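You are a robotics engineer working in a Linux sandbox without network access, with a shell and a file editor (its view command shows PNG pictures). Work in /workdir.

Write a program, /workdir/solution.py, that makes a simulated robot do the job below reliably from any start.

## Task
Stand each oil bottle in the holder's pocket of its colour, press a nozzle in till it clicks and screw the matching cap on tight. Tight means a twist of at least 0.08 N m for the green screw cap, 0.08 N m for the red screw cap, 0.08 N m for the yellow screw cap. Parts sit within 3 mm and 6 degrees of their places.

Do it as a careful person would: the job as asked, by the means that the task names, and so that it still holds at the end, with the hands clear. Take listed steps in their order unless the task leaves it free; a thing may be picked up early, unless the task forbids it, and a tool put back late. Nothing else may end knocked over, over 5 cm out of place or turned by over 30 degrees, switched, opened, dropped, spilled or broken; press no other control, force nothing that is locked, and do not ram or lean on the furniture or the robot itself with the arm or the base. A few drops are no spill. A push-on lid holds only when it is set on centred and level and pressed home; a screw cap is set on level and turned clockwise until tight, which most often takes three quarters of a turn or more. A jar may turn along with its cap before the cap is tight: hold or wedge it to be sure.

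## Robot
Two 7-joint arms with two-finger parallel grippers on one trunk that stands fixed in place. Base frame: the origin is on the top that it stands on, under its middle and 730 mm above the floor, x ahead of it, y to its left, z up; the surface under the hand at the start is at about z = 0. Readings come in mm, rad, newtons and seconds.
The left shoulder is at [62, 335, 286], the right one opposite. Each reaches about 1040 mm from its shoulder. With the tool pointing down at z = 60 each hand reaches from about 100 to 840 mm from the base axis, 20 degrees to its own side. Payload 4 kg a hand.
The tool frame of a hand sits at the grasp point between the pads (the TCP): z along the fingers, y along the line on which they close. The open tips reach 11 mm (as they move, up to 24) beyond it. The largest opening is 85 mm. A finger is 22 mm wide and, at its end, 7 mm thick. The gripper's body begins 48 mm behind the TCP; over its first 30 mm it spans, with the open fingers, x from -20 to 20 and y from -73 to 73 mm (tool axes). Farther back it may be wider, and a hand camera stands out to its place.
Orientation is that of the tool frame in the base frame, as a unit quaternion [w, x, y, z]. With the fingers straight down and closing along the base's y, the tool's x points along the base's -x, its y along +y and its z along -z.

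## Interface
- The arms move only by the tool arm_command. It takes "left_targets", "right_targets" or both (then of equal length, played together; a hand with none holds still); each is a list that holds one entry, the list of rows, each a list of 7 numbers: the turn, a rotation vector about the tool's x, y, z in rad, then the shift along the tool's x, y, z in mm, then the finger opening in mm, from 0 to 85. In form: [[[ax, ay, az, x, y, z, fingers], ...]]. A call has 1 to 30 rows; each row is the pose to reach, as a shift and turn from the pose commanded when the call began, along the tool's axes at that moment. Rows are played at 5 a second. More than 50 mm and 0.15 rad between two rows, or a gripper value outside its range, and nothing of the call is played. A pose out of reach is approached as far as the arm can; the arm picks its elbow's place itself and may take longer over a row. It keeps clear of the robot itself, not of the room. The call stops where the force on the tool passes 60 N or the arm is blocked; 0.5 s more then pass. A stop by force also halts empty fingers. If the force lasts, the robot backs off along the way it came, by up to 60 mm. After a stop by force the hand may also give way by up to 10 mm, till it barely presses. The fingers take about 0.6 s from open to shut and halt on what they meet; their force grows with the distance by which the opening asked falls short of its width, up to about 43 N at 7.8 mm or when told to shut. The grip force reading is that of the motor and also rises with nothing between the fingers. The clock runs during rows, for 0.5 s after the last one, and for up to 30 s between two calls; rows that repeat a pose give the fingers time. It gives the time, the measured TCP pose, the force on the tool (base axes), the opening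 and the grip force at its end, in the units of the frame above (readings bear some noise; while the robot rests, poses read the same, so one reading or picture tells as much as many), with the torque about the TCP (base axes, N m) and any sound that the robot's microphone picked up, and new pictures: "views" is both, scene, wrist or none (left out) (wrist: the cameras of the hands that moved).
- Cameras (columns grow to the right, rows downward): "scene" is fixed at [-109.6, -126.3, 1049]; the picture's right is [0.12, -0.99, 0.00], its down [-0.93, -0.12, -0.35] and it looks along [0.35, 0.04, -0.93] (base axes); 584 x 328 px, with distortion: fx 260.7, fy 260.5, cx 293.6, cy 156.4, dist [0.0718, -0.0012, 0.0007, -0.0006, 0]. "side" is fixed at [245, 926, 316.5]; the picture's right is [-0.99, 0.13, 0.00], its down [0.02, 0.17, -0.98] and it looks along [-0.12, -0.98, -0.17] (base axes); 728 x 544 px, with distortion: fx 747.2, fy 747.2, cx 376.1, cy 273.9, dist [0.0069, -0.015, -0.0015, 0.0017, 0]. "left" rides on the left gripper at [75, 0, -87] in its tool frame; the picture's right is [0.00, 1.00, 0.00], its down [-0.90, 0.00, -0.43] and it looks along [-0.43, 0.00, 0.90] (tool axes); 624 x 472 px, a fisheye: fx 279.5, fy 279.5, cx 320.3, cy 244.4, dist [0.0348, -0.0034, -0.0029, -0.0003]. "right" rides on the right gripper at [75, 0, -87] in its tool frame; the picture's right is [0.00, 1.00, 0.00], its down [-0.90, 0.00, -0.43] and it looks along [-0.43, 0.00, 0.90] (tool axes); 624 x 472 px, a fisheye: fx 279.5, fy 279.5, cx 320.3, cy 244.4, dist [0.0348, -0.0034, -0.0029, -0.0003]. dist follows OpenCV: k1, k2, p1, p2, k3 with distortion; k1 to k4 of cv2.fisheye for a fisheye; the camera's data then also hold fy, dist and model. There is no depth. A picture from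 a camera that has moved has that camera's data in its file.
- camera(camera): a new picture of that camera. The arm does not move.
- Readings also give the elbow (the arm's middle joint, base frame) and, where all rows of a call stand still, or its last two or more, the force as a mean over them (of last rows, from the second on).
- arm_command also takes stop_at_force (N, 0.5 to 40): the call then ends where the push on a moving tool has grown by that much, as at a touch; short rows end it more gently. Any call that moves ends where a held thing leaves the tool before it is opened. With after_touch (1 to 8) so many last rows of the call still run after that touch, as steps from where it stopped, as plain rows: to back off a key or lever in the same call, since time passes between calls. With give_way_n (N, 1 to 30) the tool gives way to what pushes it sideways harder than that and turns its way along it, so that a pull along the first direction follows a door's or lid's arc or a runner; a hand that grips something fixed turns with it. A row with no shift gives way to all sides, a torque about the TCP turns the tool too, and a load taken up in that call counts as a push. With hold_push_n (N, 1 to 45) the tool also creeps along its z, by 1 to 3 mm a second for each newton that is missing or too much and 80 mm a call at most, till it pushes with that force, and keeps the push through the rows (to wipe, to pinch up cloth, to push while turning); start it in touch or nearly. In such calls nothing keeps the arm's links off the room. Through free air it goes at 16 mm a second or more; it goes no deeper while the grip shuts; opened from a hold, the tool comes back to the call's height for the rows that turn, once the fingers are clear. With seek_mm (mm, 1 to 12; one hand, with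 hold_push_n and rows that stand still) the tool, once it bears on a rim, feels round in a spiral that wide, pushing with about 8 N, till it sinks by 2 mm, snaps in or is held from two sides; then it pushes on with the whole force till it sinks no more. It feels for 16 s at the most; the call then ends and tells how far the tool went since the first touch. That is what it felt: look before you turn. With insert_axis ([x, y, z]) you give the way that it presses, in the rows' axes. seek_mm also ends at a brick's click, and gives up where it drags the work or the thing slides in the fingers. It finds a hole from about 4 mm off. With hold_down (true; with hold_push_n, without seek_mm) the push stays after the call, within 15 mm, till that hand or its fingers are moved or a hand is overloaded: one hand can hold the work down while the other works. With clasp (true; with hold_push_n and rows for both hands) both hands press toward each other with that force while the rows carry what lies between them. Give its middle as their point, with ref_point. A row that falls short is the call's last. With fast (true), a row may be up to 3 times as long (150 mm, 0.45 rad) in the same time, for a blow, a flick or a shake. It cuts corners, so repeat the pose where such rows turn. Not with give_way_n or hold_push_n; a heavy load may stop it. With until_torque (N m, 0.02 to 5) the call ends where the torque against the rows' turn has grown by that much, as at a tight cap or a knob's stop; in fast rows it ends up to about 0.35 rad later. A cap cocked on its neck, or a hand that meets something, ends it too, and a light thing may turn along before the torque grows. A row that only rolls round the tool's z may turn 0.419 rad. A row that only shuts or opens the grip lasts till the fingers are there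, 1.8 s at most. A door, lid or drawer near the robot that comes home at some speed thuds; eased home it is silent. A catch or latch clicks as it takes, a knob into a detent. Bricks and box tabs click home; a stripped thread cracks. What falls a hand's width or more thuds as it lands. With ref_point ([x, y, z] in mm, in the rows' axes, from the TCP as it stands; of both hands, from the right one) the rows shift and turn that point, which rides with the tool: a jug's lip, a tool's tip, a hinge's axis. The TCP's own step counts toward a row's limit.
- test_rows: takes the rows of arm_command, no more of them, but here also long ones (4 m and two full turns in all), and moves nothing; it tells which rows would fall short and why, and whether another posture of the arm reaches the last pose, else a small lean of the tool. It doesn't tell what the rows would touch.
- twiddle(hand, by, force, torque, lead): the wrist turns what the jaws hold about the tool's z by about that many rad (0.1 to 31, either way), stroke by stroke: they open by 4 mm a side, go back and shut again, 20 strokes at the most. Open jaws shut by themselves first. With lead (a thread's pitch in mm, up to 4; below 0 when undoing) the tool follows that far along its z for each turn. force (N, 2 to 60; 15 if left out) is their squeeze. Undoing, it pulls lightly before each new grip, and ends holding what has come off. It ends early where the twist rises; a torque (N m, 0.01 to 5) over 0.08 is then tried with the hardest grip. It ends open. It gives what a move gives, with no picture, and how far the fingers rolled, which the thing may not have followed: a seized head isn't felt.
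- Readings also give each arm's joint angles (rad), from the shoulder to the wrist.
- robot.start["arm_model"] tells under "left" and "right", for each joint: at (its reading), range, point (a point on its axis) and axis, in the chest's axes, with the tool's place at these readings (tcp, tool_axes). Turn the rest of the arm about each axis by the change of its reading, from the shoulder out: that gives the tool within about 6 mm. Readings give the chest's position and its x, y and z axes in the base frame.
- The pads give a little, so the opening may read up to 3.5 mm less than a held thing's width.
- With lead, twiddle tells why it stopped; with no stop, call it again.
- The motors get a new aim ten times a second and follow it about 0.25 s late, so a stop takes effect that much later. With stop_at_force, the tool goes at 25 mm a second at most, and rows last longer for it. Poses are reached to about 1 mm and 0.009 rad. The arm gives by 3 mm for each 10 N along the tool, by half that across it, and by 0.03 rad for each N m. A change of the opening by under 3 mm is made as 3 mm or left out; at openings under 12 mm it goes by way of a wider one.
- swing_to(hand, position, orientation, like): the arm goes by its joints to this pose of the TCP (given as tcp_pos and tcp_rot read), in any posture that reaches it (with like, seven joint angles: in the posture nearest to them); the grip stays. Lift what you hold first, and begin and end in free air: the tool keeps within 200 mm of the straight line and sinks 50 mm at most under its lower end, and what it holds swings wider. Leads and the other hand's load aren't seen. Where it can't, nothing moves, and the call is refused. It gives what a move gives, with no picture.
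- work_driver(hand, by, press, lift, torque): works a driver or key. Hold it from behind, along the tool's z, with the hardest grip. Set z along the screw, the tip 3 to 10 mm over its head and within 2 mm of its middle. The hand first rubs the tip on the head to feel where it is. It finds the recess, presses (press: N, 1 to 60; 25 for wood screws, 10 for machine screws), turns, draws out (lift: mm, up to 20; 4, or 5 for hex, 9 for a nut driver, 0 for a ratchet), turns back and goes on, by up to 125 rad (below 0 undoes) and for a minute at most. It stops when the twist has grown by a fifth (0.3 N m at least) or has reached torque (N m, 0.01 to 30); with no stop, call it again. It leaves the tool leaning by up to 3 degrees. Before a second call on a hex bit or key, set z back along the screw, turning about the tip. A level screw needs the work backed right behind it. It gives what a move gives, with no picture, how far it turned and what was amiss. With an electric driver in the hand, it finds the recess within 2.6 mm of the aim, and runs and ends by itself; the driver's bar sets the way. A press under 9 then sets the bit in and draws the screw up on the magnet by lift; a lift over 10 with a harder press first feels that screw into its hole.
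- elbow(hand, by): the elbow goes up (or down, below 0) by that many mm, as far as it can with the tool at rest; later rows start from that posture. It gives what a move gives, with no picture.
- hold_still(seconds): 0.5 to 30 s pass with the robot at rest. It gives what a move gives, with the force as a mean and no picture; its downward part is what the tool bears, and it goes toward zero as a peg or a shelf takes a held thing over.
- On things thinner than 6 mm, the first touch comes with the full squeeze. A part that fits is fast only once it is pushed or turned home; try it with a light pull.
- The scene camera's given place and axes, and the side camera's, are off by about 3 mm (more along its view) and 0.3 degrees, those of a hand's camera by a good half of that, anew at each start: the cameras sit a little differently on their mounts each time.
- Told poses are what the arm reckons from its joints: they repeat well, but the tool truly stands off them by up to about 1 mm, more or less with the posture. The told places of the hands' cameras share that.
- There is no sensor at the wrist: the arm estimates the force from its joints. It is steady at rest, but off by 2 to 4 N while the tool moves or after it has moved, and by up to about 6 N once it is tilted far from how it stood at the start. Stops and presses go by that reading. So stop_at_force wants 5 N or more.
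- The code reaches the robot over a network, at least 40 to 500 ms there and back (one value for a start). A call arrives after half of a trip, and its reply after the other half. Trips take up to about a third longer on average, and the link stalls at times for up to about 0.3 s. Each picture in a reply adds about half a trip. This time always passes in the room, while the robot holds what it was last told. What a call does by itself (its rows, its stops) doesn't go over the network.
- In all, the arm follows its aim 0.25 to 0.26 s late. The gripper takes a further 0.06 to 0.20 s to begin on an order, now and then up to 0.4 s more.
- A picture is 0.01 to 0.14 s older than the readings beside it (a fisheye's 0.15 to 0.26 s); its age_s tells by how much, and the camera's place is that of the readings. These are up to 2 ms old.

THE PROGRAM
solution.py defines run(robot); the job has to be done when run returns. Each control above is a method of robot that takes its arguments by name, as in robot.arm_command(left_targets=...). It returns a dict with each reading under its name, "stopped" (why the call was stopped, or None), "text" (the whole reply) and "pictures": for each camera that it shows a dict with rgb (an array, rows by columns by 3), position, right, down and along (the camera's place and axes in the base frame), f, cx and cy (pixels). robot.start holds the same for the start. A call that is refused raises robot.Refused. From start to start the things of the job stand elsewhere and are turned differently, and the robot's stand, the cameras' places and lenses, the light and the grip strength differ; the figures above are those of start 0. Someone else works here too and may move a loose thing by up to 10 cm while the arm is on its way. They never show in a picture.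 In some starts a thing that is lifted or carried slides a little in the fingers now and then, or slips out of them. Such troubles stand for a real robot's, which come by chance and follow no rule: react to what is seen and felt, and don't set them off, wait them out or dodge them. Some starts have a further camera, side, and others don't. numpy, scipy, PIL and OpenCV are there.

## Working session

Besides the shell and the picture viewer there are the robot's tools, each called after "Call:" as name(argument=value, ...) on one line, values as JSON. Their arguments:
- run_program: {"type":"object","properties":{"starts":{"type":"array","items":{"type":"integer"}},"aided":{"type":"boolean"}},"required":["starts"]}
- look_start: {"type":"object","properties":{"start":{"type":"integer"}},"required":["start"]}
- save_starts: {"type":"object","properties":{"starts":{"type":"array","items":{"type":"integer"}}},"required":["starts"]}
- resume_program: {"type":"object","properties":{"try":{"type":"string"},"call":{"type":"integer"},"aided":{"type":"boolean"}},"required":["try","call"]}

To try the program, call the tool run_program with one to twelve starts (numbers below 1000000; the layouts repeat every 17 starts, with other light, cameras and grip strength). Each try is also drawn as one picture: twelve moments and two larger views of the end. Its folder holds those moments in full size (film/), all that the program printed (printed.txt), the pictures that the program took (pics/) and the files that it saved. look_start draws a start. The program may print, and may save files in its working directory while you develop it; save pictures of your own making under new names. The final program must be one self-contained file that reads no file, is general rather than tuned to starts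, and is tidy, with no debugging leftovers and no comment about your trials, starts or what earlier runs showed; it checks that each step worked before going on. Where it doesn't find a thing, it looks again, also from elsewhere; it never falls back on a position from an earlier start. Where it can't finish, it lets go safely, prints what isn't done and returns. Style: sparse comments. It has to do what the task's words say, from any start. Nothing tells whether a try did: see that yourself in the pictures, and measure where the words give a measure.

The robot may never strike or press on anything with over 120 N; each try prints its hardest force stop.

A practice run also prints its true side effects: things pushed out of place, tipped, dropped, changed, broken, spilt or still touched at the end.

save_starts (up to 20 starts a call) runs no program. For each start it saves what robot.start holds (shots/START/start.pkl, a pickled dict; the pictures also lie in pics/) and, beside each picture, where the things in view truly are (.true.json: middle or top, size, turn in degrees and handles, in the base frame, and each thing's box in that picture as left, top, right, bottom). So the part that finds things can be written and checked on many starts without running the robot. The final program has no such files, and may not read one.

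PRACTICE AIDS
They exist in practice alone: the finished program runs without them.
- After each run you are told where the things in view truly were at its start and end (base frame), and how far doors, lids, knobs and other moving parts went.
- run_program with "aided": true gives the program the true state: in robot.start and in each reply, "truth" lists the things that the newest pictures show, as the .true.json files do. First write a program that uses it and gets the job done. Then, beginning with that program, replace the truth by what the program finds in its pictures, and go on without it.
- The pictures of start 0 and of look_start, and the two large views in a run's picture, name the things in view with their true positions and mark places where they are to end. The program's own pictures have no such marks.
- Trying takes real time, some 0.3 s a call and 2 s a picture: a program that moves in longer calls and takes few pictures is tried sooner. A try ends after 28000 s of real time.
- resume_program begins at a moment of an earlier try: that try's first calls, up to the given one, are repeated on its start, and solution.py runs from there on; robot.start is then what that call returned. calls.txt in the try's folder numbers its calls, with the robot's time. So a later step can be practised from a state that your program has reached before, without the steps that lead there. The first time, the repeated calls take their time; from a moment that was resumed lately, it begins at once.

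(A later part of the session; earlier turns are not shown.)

View /workdir/v/a.png

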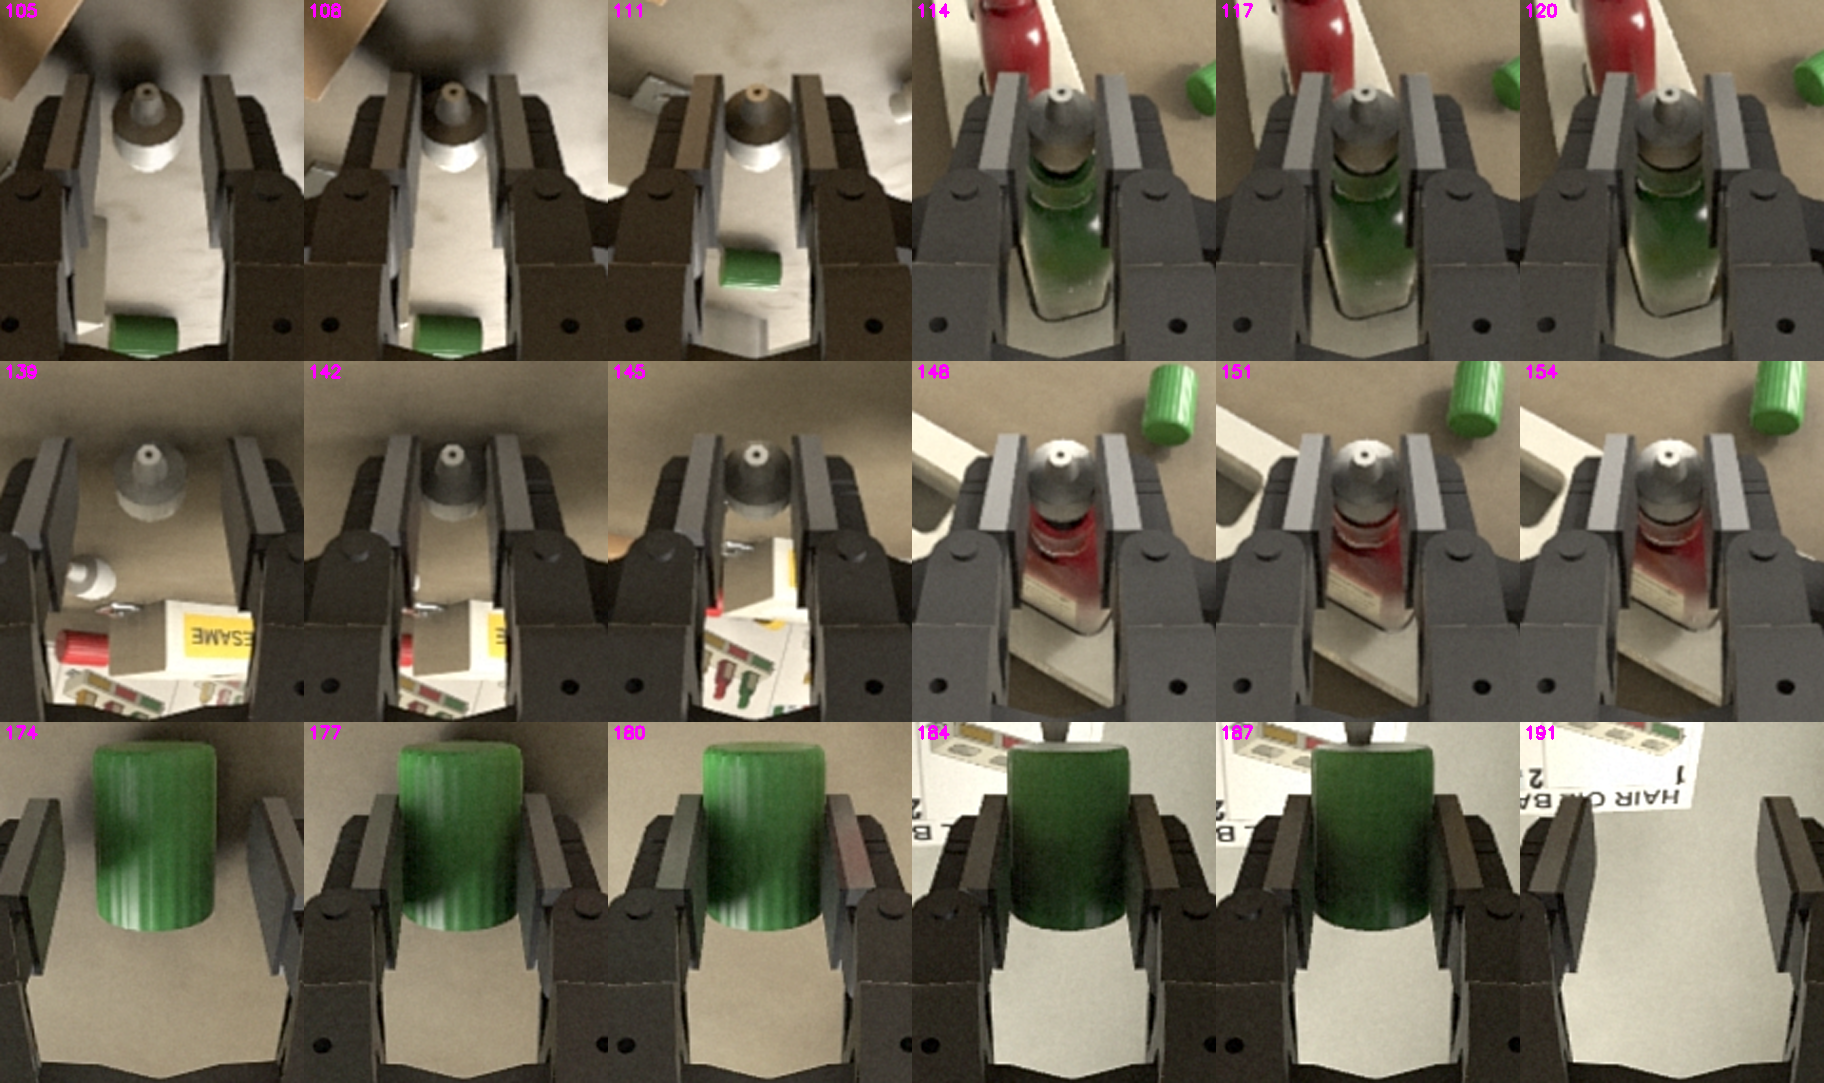

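```bash
cd /workdir; wc -l src/*.py; cat src/a_geometry.py
```

```text
  215 src/a_geometry.py
  175 src/c_arm.py
  159 src/d_body.py
  303 src/e_vision.py
  139 src/f_scene.py
  274 src/g_plan.py
  166 src/h_eyes.py
   47 src/i_job.py
 1478 total
"""Stands three oil bottles in their holder, presses a nozzle into each and screws the caps on.

Lengths are in mm and angles in rad. Poses are 4x4 matrices in the base frame.
"""
import copy
import itertools
from collections import namedtuple

import cv2
import numpy as np
from scipy.ndimage import gaussian_filter1d, map_coordinates, maximum_filter
from scipy.sparse.csgraph import dijkstra
from scipy.spatial.transform import Rotation

X, Y, Z = np.eye(3)
DEG = np.pi / 180
HANDS = ("left", "right")
COLOURS = ("green", "red", "yellow")


class Trouble(Exception):
    """A step did not work; the job may go on after a fresh look."""


# ---------------------------------------------------------------- geometry

def unit(v):
    return v / np.maximum(np.linalg.norm(v, axis=-1, keepdims=True), 1e-9)


def length(v):
    return np.linalg.norm(v, axis=-1)


def turn(vector):
    return Rotation.from_rotvec(vector).as_matrix()


def turn_vector(R):
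    return Rotation.from_matrix(R).as_rotvec()


def pose(position=(0, 0, 0), R=np.eye(3)):
    T = np.eye(4)
    T[:3, :3], T[:3, 3] = R, position
    return T


def frame(y, z):
    """Rotation whose z is as given and whose y is as near to the given one as can be."""
    z = unit(z)
    x = unit(np.cross(y, z))
    return np.stack([x, np.cross(z, x), z], -1)


def heading(angle):
    return np.array([np.cos(angle), np.sin(angle), 0.0])


def moved(T, shift):
    return pose(T[:3, 3] + shift, T[:3, :3])


def apply(T, points):
    return np.asarray(points, float) @ np.swapaxes(T[..., :3, :3], -1, -2) + (
        T[:3, 3] if T.ndim == 2 else T[:, None, :3, 3])


def inverse(T):
    return np.linalg.inv(T)


def apart(A, B):
    """Distance and angle between two poses."""
    return length(A[:3, 3] - B[:3, 3]), length(turn_vector(A[:3, :3].T @ B[:3, :3]))


def between(A, B, step=25.0, angle=0.1):
    """Evenly spaced poses from just after A up to B."""
    shift, spin = B[:3, 3] - A[:3, 3], turn_vector(A[:3, :3].T @ B[:3, :3])
    n = int(max(length(shift) / step, length(spin) / angle)) + 1
    share = np.arange(1, n + 1)[:, None] / n
    poses = np.tile(np.eye(4), (n, 1, 1))
    poses[:, :3, :3], poses[:, :3, 3] = A[:3, :3] @ turn(share * spin), A[:3, 3] + share * shift
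    return poses


def through(corners, step=25.0, angle=0.1):
    return np.concatenate([between(a, b, step, angle) for a, b in zip(corners, corners[1:])])


def ring(z, hx, hy=None, r=None, cx=0.0, cy=0.0, n=7):
    """Outline of a rounded rectangle at height z; a circle if only hx is given."""
    hy, r = (hx, hx) if hy is None else (hy, r)
    a = np.concatenate([(k + np.linspace(0, 1, n)) * np.pi / 2 for k in range(4)])
    sx, sy = np.repeat([1, -1, -1, 1], n), np.repeat([1, 1, -1, -1], n)
    points = np.stack([cx + sx * (hx - r) + r * np.cos(a), cy + sy * (hy - r) + r * np.sin(a), 0 * a + z], 1)
    return points[length(points - np.roll(points, 1, 0)) > 1e-6]


class Solid(namedtuple("Solid", "T half r")):
    """A box with its four upright edges rounded, which may also be a cylinder."""

    def distance(self, points):
        q = np.abs((points - self.T[:3, 3]) @ self.T[:3, :3]) - (np.array(self.half) - (self.r, self.r, 0))
        x, y, z = q[..., 0], q[..., 1], q[..., 2]
        side = np.hypot(np.maximum(x, 0), np.maximum(y, 0)) + np.minimum(np.maximum(x, y), 0) - self.r
        return np.hypot(np.maximum(side, 0), np.maximum(z, 0)) + np.minimum(np.maximum(side, z), 0)

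    def grown(self, by):
        return Solid(self.T, np.array(self.half) + by, self.r + by)

    def corners(self):
        return apply(self.T, np.vstack([ring(s * self.half[2], *self.half[:2], self.r, n=4) for s in (-1, 1)]))


def rod(a, b, r):
    a, b = np.array(a, float), np.array(b, float)
    return Solid(pose((a + b) / 2, frame(np.array([0.3, 0.8, 0.52]), b - a)), (r, r, length(b - a) / 2), r)


def clearance(points, radii, solids, reach=60.0):
    """Least gap between each set of balls and the solids; gaps above reach count as reach."""
    flat = points.reshape(-1, 3)
    radii = np.broadcast_to(radii, points.shape[:-1]).ravel()
    gaps = np.full(len(flat), reach)
    squares = np.einsum("ij,ij->i", flat, flat)
    for solid in solids:
        centre = solid.T[:3, 3]
        near = np.flatnonzero(squares - 2 * flat @ centre + centre @ centre
                              < (radii + reach + length(solid.half)) ** 2)
        if len(near):
            gaps[near] = np.minimum(gaps[near], solid.distance(flat[near]) - radii[near])
    return gaps.reshape(points.shape[:-1]).min(-1)


# ---------------------------------------------------------------- the things

BOTTLE_HEIGHT, CAP_HEIGHT, NOZZLE_HEIGHT, PLUG_LENGTH = 118.0, 38.5, 27.0, 8.0
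HOLDER_HEIGHT, POCKET_PITCH, POCKET_FLOOR = 41.0, 85.0, 6.0

# Each shape is a list of convex pieces; its origin is the middle of its foot.
SHAPES = {
    "bottle": [np.vstack([ring(0, 22.4, 13.4, 7.5), ring(86, 22.4, 13.4, 7.5), ring(94, 20, 13, 8.5), ring(103, 11.5)]),
               np.vstack([ring(103, 9.7), ring(BOTTLE_HEIGHT, 9.7)])],
    "cap": [np.vstack([ring(0, 14.1), ring(37.5, 14.1), ring(CAP_HEIGHT, 13.2)])],
    "nozzle": [np.vstack([ring(0, 5.1), ring(1.2, 6.3), ring(PLUG_LENGTH, 6.3)]),
               np.vstack([ring(PLUG_LENGTH, 9), ring(18, 9)]),
               np.vstack([ring(18, 4.7), ring(NOZZLE_HEIGHT, 2.6)])],
    "holder": [np.vstack([ring(0, 130, 35, 0), ring(HOLDER_HEIGHT, 130, 35, 0)])],
    "stand": [np.vstack([ring(0, 65, 20, 0), ring(14, 65, 20, 0)])],
    "carton": [np.vstack([ring(0, 180, 140, 0), ring(200, 180, 140, 0)])],
    "leaflet": [np.vstack([ring(0, 210, 1, 0, cy=-95), ring(265, 210, 1, 0, cy=64)])],
}


def bounding_solid(piece):
    low, high = piece.min(0), piece.max(0)
    half = (high - low) / 2
    return Solid(pose((low + high) / 2), half, half[0] if length(piece[:, :2]).max() < half[0] + 0.1 else 0.0)


SOLIDS = {kind: [bounding_solid(piece) for piece in pieces] for kind, pieces in SHAPES.items()}
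SOLIDS["bottle"][0] = SOLIDS["bottle"][0]._replace(r=6.0).grown(0.6)
SOLIDS["holder"].append(Solid(pose((0, 0, 3)), (152, 11, 3), 0.0))
SOLIDS["leaflet"] = [Solid(pose((0, -15.5, 132.5), turn(-31 * DEG * X)), (210, 3, 156), 0.0),
                     Solid(pose((0, 0, 2)), (210, 97, 2), 0.0),
                     Solid(pose((0, 48, 85)), (150, 40, 85), 0.0)]


class Thing:
    def __init__(self, kind, colour, T=None):
        self.kind, self.colour = kind, colour
        self.home = self.absent = False
        self.T = self.last = T
        self.views, self.evidence = [], 0.0

    def lose(self):
        self.last = self.last if self.T is None else self.T
        self.T, self.views, self.evidence, self.home = None, [], 0.0, False

    def __str__(self):
        return f"{self.colour} {self.kind}"

    @property
    def axis(self):
        return self.T[:3, 2]

    @property
    def centre(self):
        return self.T[:3, 3] + self.axis * height(self.kind) / 2

    @property
    def upright(self):
        return self.axis[2] > 0.96

    def solids(self, T=None):
        T = self.T if T is None else T
        return [solid._replace(T=T @ solid.T) for solid in SOLIDS[self.kind]]


def height(kind):
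    return SHAPES[kind][-1][:, 2].max()


def standing(xy, yaw=0.0, z=0.0):
    return pose((xy[0], xy[1], z), turn(yaw * Z))


def resting(kind, centre, R, level=0.0):
    """Pose of a thing that is turned by R and rests on a level with its middle over centre."""
    T = pose(np.append(centre[:2], 0) - R[:, 2] * height(kind) / 2, R)
    return moved(T, Z * (level - apply(T, np.vstack(SHAPES[kind]))[:, 2].min()))
```

```bash
cd /workdir; cat src/c_arm.py src/d_body.py
```

```text
# ---------------------------------------------------------------- the robot's shape

OPEN = 85.0
CAMERA_IN_TOOL = pose((75, 0, -87), frame(np.array([-0.9, 0, -0.43]), np.array([-0.43, 0, 0.9])))
MAST = [rod((0, 0, 0), (0, 0, 80), 46), Solid(pose((-19, 0, 89)), (91, 25, 11), 8.0),
        rod((0, 0, 90), (-240, 0, 930), 21), Solid(pose((-150, 0, 900)), (150, 130, 120), 0.0)]


def tip_reach(opening):
    """How far the fingertips stand out beyond the TCP."""
    return np.sqrt(57.0 ** 2 - (opening / 2 - 6) ** 2) - 32.65


def finger_joints(opening):
    """Knuckles of the finger on the +y side as (y, z): inner link, outer link, each from palm to finger."""
    half, tip = opening / 2, tip_reach(opening)
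    swing = 0.8 * (1 - opening / OPEN) - 0.117
    return np.array([(13.2, -77), (half + 7.7, tip - 44.5),
                     (30.6 + 31.7 * np.cos(swing), -83.3 + 31.7 * np.sin(swing)), (half + 25.5, tip - 51)])


def hand_balls(opening):
    """The hand as balls (x, y, z, radius) in the tool frame."""
    half, tip = opening / 2, tip_reach(opening)
    a, b, c, d = finger_joints(opening)
    finger = [(x, half + y, tip - z, 1) for x in (-10, -3.3, 3.3, 10) for y in (1, 6.5) for z in (1, 9, 18, 28)]
    finger += [(x, half + 10, tip - z, 3) for x in (-5, 5) for z in (11, 20, 30)]
    finger += [(x, *p, 7) for x in (-13, 13) for p in np.linspace(a, b, 5)]
    finger += [(x, *p, 7.5) for x in (-8, 8) for p in [*np.linspace(c, d, 5), (b + d) / 2]]
    finger += [(0, 22, -86, 20), (-45, 5, -95, 14), (-45, 5, -109, 14), (60, 10, -152, 17), (60, 30, -152, 17)]
    body = [(27 * np.cos(t), 27 * np.sin(t), -114, 12) for t in np.arange(8) * np.pi / 4]
    body += [(0, 0, -96, 30), (81, 0, -99, 21), (54, 0, -113, 8), (0, 0, -309, 56)]
    body += [(0, 0, z, 41) for z in (-145, -175, -205, -235, -265)]
    finger = np.array(finger, float)
    balls = np.vstack([finger, finger * (1, -1, 1, 1), body])
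    balls[:, 3] += np.clip(-balls[:, 2] / 25, 0, 6)
    return balls


def finger_solids(tool, opening):
    """What of a hand can hide things from its own camera."""
    half, tip = opening / 2, tip_reach(opening)
    a, b, c, d = finger_joints(opening)
    solids = [Solid(tool @ pose((0, 0, -92)), (34, 45, 29), 0.0)]
    for side in (1, -1):
        solids.append(Solid(tool @ pose((0, side * (half + 4.2), tip - 19)), (11.6, 4, 19.8), 0.0))
        solids.append(Solid(tool @ pose((0, side * (half + 11), tip - 27)), (8, 4, 20), 0.0))
        for p, q, wide in ((a, b, 20.5), (c, d, 15), (b, d, 15)):
            p, q = np.array([0, side * p[0], p[1]]), np.array([0, side * q[0], q[1]])
            solids.append(Solid(tool @ pose((p + q) / 2, frame(X, q - p)), (7, wide, length(q - p) / 2 + 7), 0.0))
    return solids


def thing_balls(kind, T):
    """A part at T as balls."""
    balls = {"nozzle": [(0, 0, 6, 7), (0, 0, 13, 10), (0, 0, 23, 4.5)],
             "cap": [(*p, 5) for z in (4, 19, 35) for p in ring(z, 10, n=3)],
             "bottle": [(*p, 5) for z in range(4, 95, 12) for p in ring(z, 18.5, 9.5, 2, n=2)] + [(0, 0, 110, 12)]}
    balls = np.array(balls[kind], float)
    return np.c_[apply(T, balls[:, :3]), balls[:, 3]]


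def hand_clearance(poses, balls, solids, floor=0.0):
    """Gap between balls that ride with the tool and the solids; the gap to the table counts floor more."""
    points = apply(poses, balls[:, :3])
    table = (points[..., 2] - balls[:, 3]).min(-1) + floor
    return np.minimum(clearance(points, balls[:, 3], solids, 40.0), table)


def euler_zyz(R):
    """Euler angles with the first within a quarter turn of zero, and their twin."""
    a = np.stack([np.arctan2(R[..., 1, 2], R[..., 0, 2]), np.arccos(np.clip(R[..., 2, 2], -1, 1)),
                  np.arctan2(R[..., 2, 1], -R[..., 2, 0])], -1)
    return a, np.stack([wrap(a[..., 0] + np.pi), -a[..., 1], wrap(a[..., 2] + np.pi)], -1)


def wrap(angle):
    return (angle + np.pi) % (2 * np.pi) - np.pi


class Arm:
    """Kinematics of one arm."""

    def __init__(self, hand, start):
        model = start["arm_model"][hand]
        chest = pose(start["chest position"], np.array(start["chest axes"]).T)
        self.hand, self.side = hand, 1 if hand == "left" else -1
        self.at, self.limits = np.array(model["at"]), np.array(model["range"])
        self.points = apply(chest, model["point"])
        self.axes = unit(np.array(model["axis"]) @ chest[:3, :3].T)
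        _, y, z = np.array(model["tool_axes"])
        self.tool = chest @ pose(model["tcp"], frame(y, z))
        tool, points, axes = (a[0] for a in self.forward(np.zeros((1, 7))))
        self.signs = np.sign(axes.sum(1))
        self.tool_at_zero = tool[:3, :3]
        self.shoulder = np.append(points[0, :2], points[1, 2])
        self.upper, self.fore, self.wrist = np.diff([points[1, 2], points[3, 2], points[5, 2], tool[2, 3]])
        self.column = [rod(self.shoulder * (1, 1, 0), self.shoulder - 60 * Z, 47),
                       rod(self.shoulder - 75 * Z, self.shoulder + 60 * Z, 68),
                       Solid(pose(self.shoulder * (1, 1, 0) + (-40, 0, 45)), (14, 28, 45), 0.0)]

    def forward(self, q):
        """Tool poses, joint points and joint axes for rows of joint angles."""
        R, shift, points, axes = np.tile(np.eye(3), (len(q), 1, 1)), np.zeros((len(q), 3)), [], []
        for point, axis, angle in zip(self.points, self.axes, (q - self.at).T):
            points.append(R @ point + shift)
            axes.append(R @ axis)
            K = np.cross(np.eye(3), axis)
            R = R @ (np.eye(3) + np.sin(angle)[:, None, None] * K + (1 - np.cos(angle))[:, None, None] * (K @ K))
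            shift = points[-1] - R @ point
        tool = np.tile(np.eye(4), (len(q), 1, 1))
        tool[:, :3, :3], tool[:, :3, 3] = R @ self.tool[:3, :3], R @ self.tool[:3, 3] + shift
        return tool, np.stack(points, 1), np.stack(axes, 1)

    def solve(self, poses, swivel):
        """Approximate joint angles with the elbow swivelled away from straight up; NaN where out of reach."""
        reach = poses[:, :3, 3] - self.wrist * poses[:, :3, 2] - self.shoulder
        span = length(reach)
        along = reach / span[:, None]
        with np.errstate(invalid="ignore"):
            lift = np.arccos((self.upper ** 2 + span ** 2 - self.fore ** 2) / (2 * self.upper * span))[:, None]
        across = unit(np.cross(Z, along))
        out = np.cos(swivel) * np.cross(along, across) + np.sin(swivel) * across
        upper = np.cos(lift) * along + np.sin(lift) * out
        fore = (reach - self.upper * upper) / self.fore
        hinge = unit(np.cross(upper, fore)) * self.signs[3]
        a, b = euler_zyz(frame(hinge, upper))
        shoulder = np.where(np.abs(a[:, 2:]) < np.abs(b[:, 2:]), a, b)
        a, b = euler_zyz(np.swapaxes(frame(hinge, fore), 1, 2) @ poses[:, :3, :3] @ self.tool_at_zero.T)
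        wrist = np.where(np.abs(a[:, :1]) < np.abs(b[:, :1]) + 1.2 * np.sign(a[:, 1:2] * self.signs[5]), a, b)
        bend = np.arccos(np.clip((upper * fore).sum(1), -1, 1)) * self.signs[3]
        return np.c_[shoulder, bend, wrist] * self.signs

    def slack(self, q):
        """Distance of the nearest joint from its end; negative where q is not a posture."""
        return np.nan_to_num(np.minimum(q - self.limits[:, 0], self.limits[:, 1] - q).min(-1), nan=-1.0)

    def follow(self, q, poses):
        """Postures in which the arm goes through the poses with the least joint motion, or None."""
        postures = []
        for goal in poses:
            for _ in range(8):
                tool, points, axes = (a[0] for a in self.forward(q[None]))
                error = np.r_[(goal[:3, 3] - tool[:3, 3]) / 300, turn_vector(goal[:3, :3] @ tool[:3, :3].T)]
                if length(error) < 0.004:
                    break
                J = np.c_[np.cross(axes, tool[:3, 3] - points) / 300, axes].T
                q = q + J.T @ np.linalg.solve(J @ J.T + 1e-3 * np.eye(6), error)
            else:
                return None
            if self.slack(q) < 0.03 or q[3] < 0.3:
                return None
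            postures.append(q)
        return np.array(postures)

    def link_solids(self, q, opening):
        tool, points, _ = (a[0] for a in self.forward(q[None]))
        hand = Solid(tool @ pose((15, 0, -72)), (85, max(48, opening / 2 + 32), 97), 30.0)
        return [rod(points[1], points[3], 52), rod(points[3], points[5], 50), hand,
                rod(points[3] - 55 * Z, points[3] + 55 * Z, 62),
                rod(points[5] - 50 * tool[:3, 2], points[6], 50)]

    def link_clearance(self, q, solids):
        """Gap between the arm's two long links and the solids, the table, or its own hand."""
        tool, points, _ = self.forward(q)
        shoulder, elbow, wrist = points[:, 1], points[:, 3], points[:, 5]
        upper = np.linspace(shoulder, elbow, 8, axis=1)[:, 2:]
        links = np.concatenate([upper, np.linspace(elbow, wrist, 7, axis=1)[:, 1:]], 1)
        radii = np.array([48, 48, 48, 48, 52, 62, 52, 48, 44, 44, 48, 54])
        gap = np.minimum(clearance(links, radii, solids), (links[..., 2] - radii).min(1))
        hand = apply(tool, [(0, 0, -220), (0, 0, -140), (0, 0, -50), (70, 0, -110), (60, 0, -150)])
        own = length(hand[:, :, None] - upper[:, None]) - np.array([42, 55, 60, 28, 45])[:, None] - 50
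        return np.minimum(gap, own.min((1, 2)))


# ---------------------------------------------------------------- moving

def slab(top):
    return Solid(pose((0, 0, top - 500)), (3000, 3000, 500), 0.0)


def downward(yaw=0.0):
    """Tool pointing down, with the camera on the side opposite to yaw."""
    return turn(yaw * Z) @ np.diag([-1.0, 1.0, -1.0])


class Body:
    """The robot: its readings, and moves that keep track of the commanded poses."""

    def __init__(self, robot):
        self.robot, self.reading = robot, robot.start
        self.arms = {hand: Arm(hand, robot.start) for hand in HANDS}
        self.aim = {hand: self.tool(hand) for hand in HANDS}
        self.opening = {hand: min(self.width(hand), OPEN) for hand in HANDS}
        self.parks = {hand: self.park_posture(arm) for hand, arm in self.arms.items()}
        self.random = np.random.default_rng(0)

    @staticmethod
    def park_posture(arm):
        T = pose(arm.shoulder + (235, arm.side * 200, 120), downward(arm.side * 100 * DEG))
        return arm.follow(arm.solve(T[None], 0.0)[0], [T])[0]

    def tool(self, hand):
        w, *v = self.reading[hand + "_tcp_rot"]
        return pose(self.reading[hand + "_tcp_pos"], Rotation.from_quat([*v, w]).as_matrix())

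    def joints(self, hand):
        return np.array(self.reading[hand + "_joint angles"])

    def width(self, hand):
        return self.reading[hand + "_gripper_width"]

    def force(self, hand):
        return np.array(self.reading[hand + "_force"])

    def call(self, name, **arguments):
        try:
            reply = getattr(self.robot, name)(**arguments)
        except self.robot.Refused as refusal:
            raise Trouble(f"{name} was refused: {refusal}") from None
        self.reading = {**self.reading, **reply}
        dbg_call(self, name, arguments, reply)  #DBG
        return reply

    def rows(self, hand, poses):
        steps = inverse(self.aim[hand]) @ poses
        rows = np.c_[turn_vector(steps[:, :3, :3]), steps[:, :3, 3], np.full(len(steps), self.opening[hand])]
        return {hand + "_targets": [rows.tolist()]}

    def play(self, hand, poses, **options):
        """Goes through the poses; tells whether the last one was reached without a stop."""
        poses = np.array(poses)
        while len(poses):
            reach = length(turn_vector(self.aim[hand][:3, :3].T @ poses[:30, :3, :3]))
            count = int(np.argmax(reach > 2.8)) or 30
            part, poses = poses[:count], poses[count:]
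            reply = self.call("arm_command", **self.rows(hand, part), **options)
            if reply["stopped"] or "out of reach" in reply["text"] or "hold_push_n" in options:
                self.aim[hand] = self.tool(hand)
                return False
            self.aim[hand] = part[-1]
        return True

    def go(self, hand, *corners, step=30.0, angle=0.12, **options):
        return self.play(hand, through([self.aim[hand], *corners], step, angle), **options)

    def must_go(self, hand, *corners, **options):
        if not self.go(hand, *corners, **options):
            raise Trouble(f"the {hand} hand was stopped on its way")

    def jaws(self, hand, opening):
        self.opening[hand] = float(np.clip(opening, 0, OPEN))
        self.play(hand, [self.aim[hand]] * 3)

    def can_follow(self, hand, poses):
        """Asks the robot whether it would reach these poses, one after another."""
        poses = poses[np.unique(np.linspace(0, len(poses) - 1, 30).round().astype(int))]
        try:
            return "every row is in reach" in self.robot.test_rows(**self.rows(hand, poses))["text"]
        except self.robot.Refused:
            return False

    def own_solids(self, hand, parked=False):
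        """What of the robot this hand's arm must avoid: (for the hand, for the links)."""
        other = HANDS[hand == "left"]
        q = self.parks[other] if parked else self.joints(other)
        rest = MAST + self.arms[other].column + self.arms[other].link_solids(q, OPEN)
        return rest + self.arms[hand].column, rest

    def swing_gap(self, hand, q, solids):
        arm = self.arms[hand]
        for_hand, for_links = self.own_solids(hand)
        gap = hand_clearance(arm.forward(q)[0], hand_balls(self.opening[hand]), solids + for_hand)
        return np.minimum(gap, arm.link_clearance(q, solids + for_links))

    def route(self, hand, goal, solids):
        """Postures between which straight joint moves stay clear, found in a lazily checked road map."""
        arm, start = self.arms[hand], self.joints(hand)
        margin = min(22.0, *(self.swing_gap(hand, np.array([start, goal]), solids) - 2))

        def clear(a, b):
            return self.swing_gap(hand, np.linspace(a, b, int(np.abs(b - a).max() / 0.04) + 2), solids).min() > margin

        if clear(start, goal):
            return [start, goal]
        nodes = []
        for q in np.linspace(start, goal, 5):
            T = arm.forward(q[None])[0][0]
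            for shift in ((0, 0, 70), (0, 0, 160), (90, 0, 90), (150, 0, 220), (0, 0, 280)):
                lifted = arm.follow(q, between(T, moved(T, shift), 60))
                nodes += [] if lifted is None else [lifted[-1]]
            nodes += [np.append(self.parks[hand][:6], q[6]), *(q + self.random.normal(0, 0.35, (12, 7)))]
        nodes = np.array(nodes)
        nodes = nodes[(arm.slack(nodes) > 0.05) & (arm.forward(nodes)[0][:, 2, 2] < -0.3)]
        nodes = np.vstack([start, goal, nodes[self.swing_gap(hand, nodes, solids) > margin + 5]])
        steps = np.abs(nodes[:, None] - nodes)
        cost = steps.max(-1) + 0.3 * steps[..., :6].sum(-1) + 0.4
        passed = set()
        for _ in range(400):
            total, before = dijkstra(cost, indices=0, return_predecessors=True)
            if np.isinf(total[1]):
                break
            path = [1]
            while path[0]:
                path.insert(0, before[path[0]])
            for edge in zip(path, path[1:]):
                if edge not in passed and not clear(*nodes[list(edge)]):
                    cost[edge] = cost[edge[::-1]] = 0
                    break
                passed.add(edge)
            else:
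                return list(nodes[path])
        raise Trouble(f"no clear way for the {hand} arm")

    def swing(self, hand, goal, solids):
        """Takes the arm to a posture, in swings short enough to run as they were checked."""
        arm = self.arms[hand]
        route = self.route(hand, goal, solids)
        for a, b in zip(route, route[1:]):
            for q in np.linspace(a, b, int(np.abs(b - a)[:6].max() / 0.9) + 2)[1:]:
                T = arm.forward(q[None])[0][0]
                *v, w = Rotation.from_matrix(T[:3, :3]).as_quat().tolist()
                reply = self.call("swing_to", hand=hand, position=T[:3, 3].tolist(), orientation=[w, *v],
                                  like=q.tolist())
                arrived = not reply["stopped"] and apart(self.tool(hand), T)[0] < 4
                self.aim[hand] = T if arrived else self.tool(hand)
                if not arrived:
                    raise Trouble(f"the {hand} arm was stopped in a swing")

    def park(self, hand, solids):
        if np.abs(self.joints(hand) - self.parks[hand]).max() > 0.15:
            self.swing(hand, self.parks[hand], solids)
```

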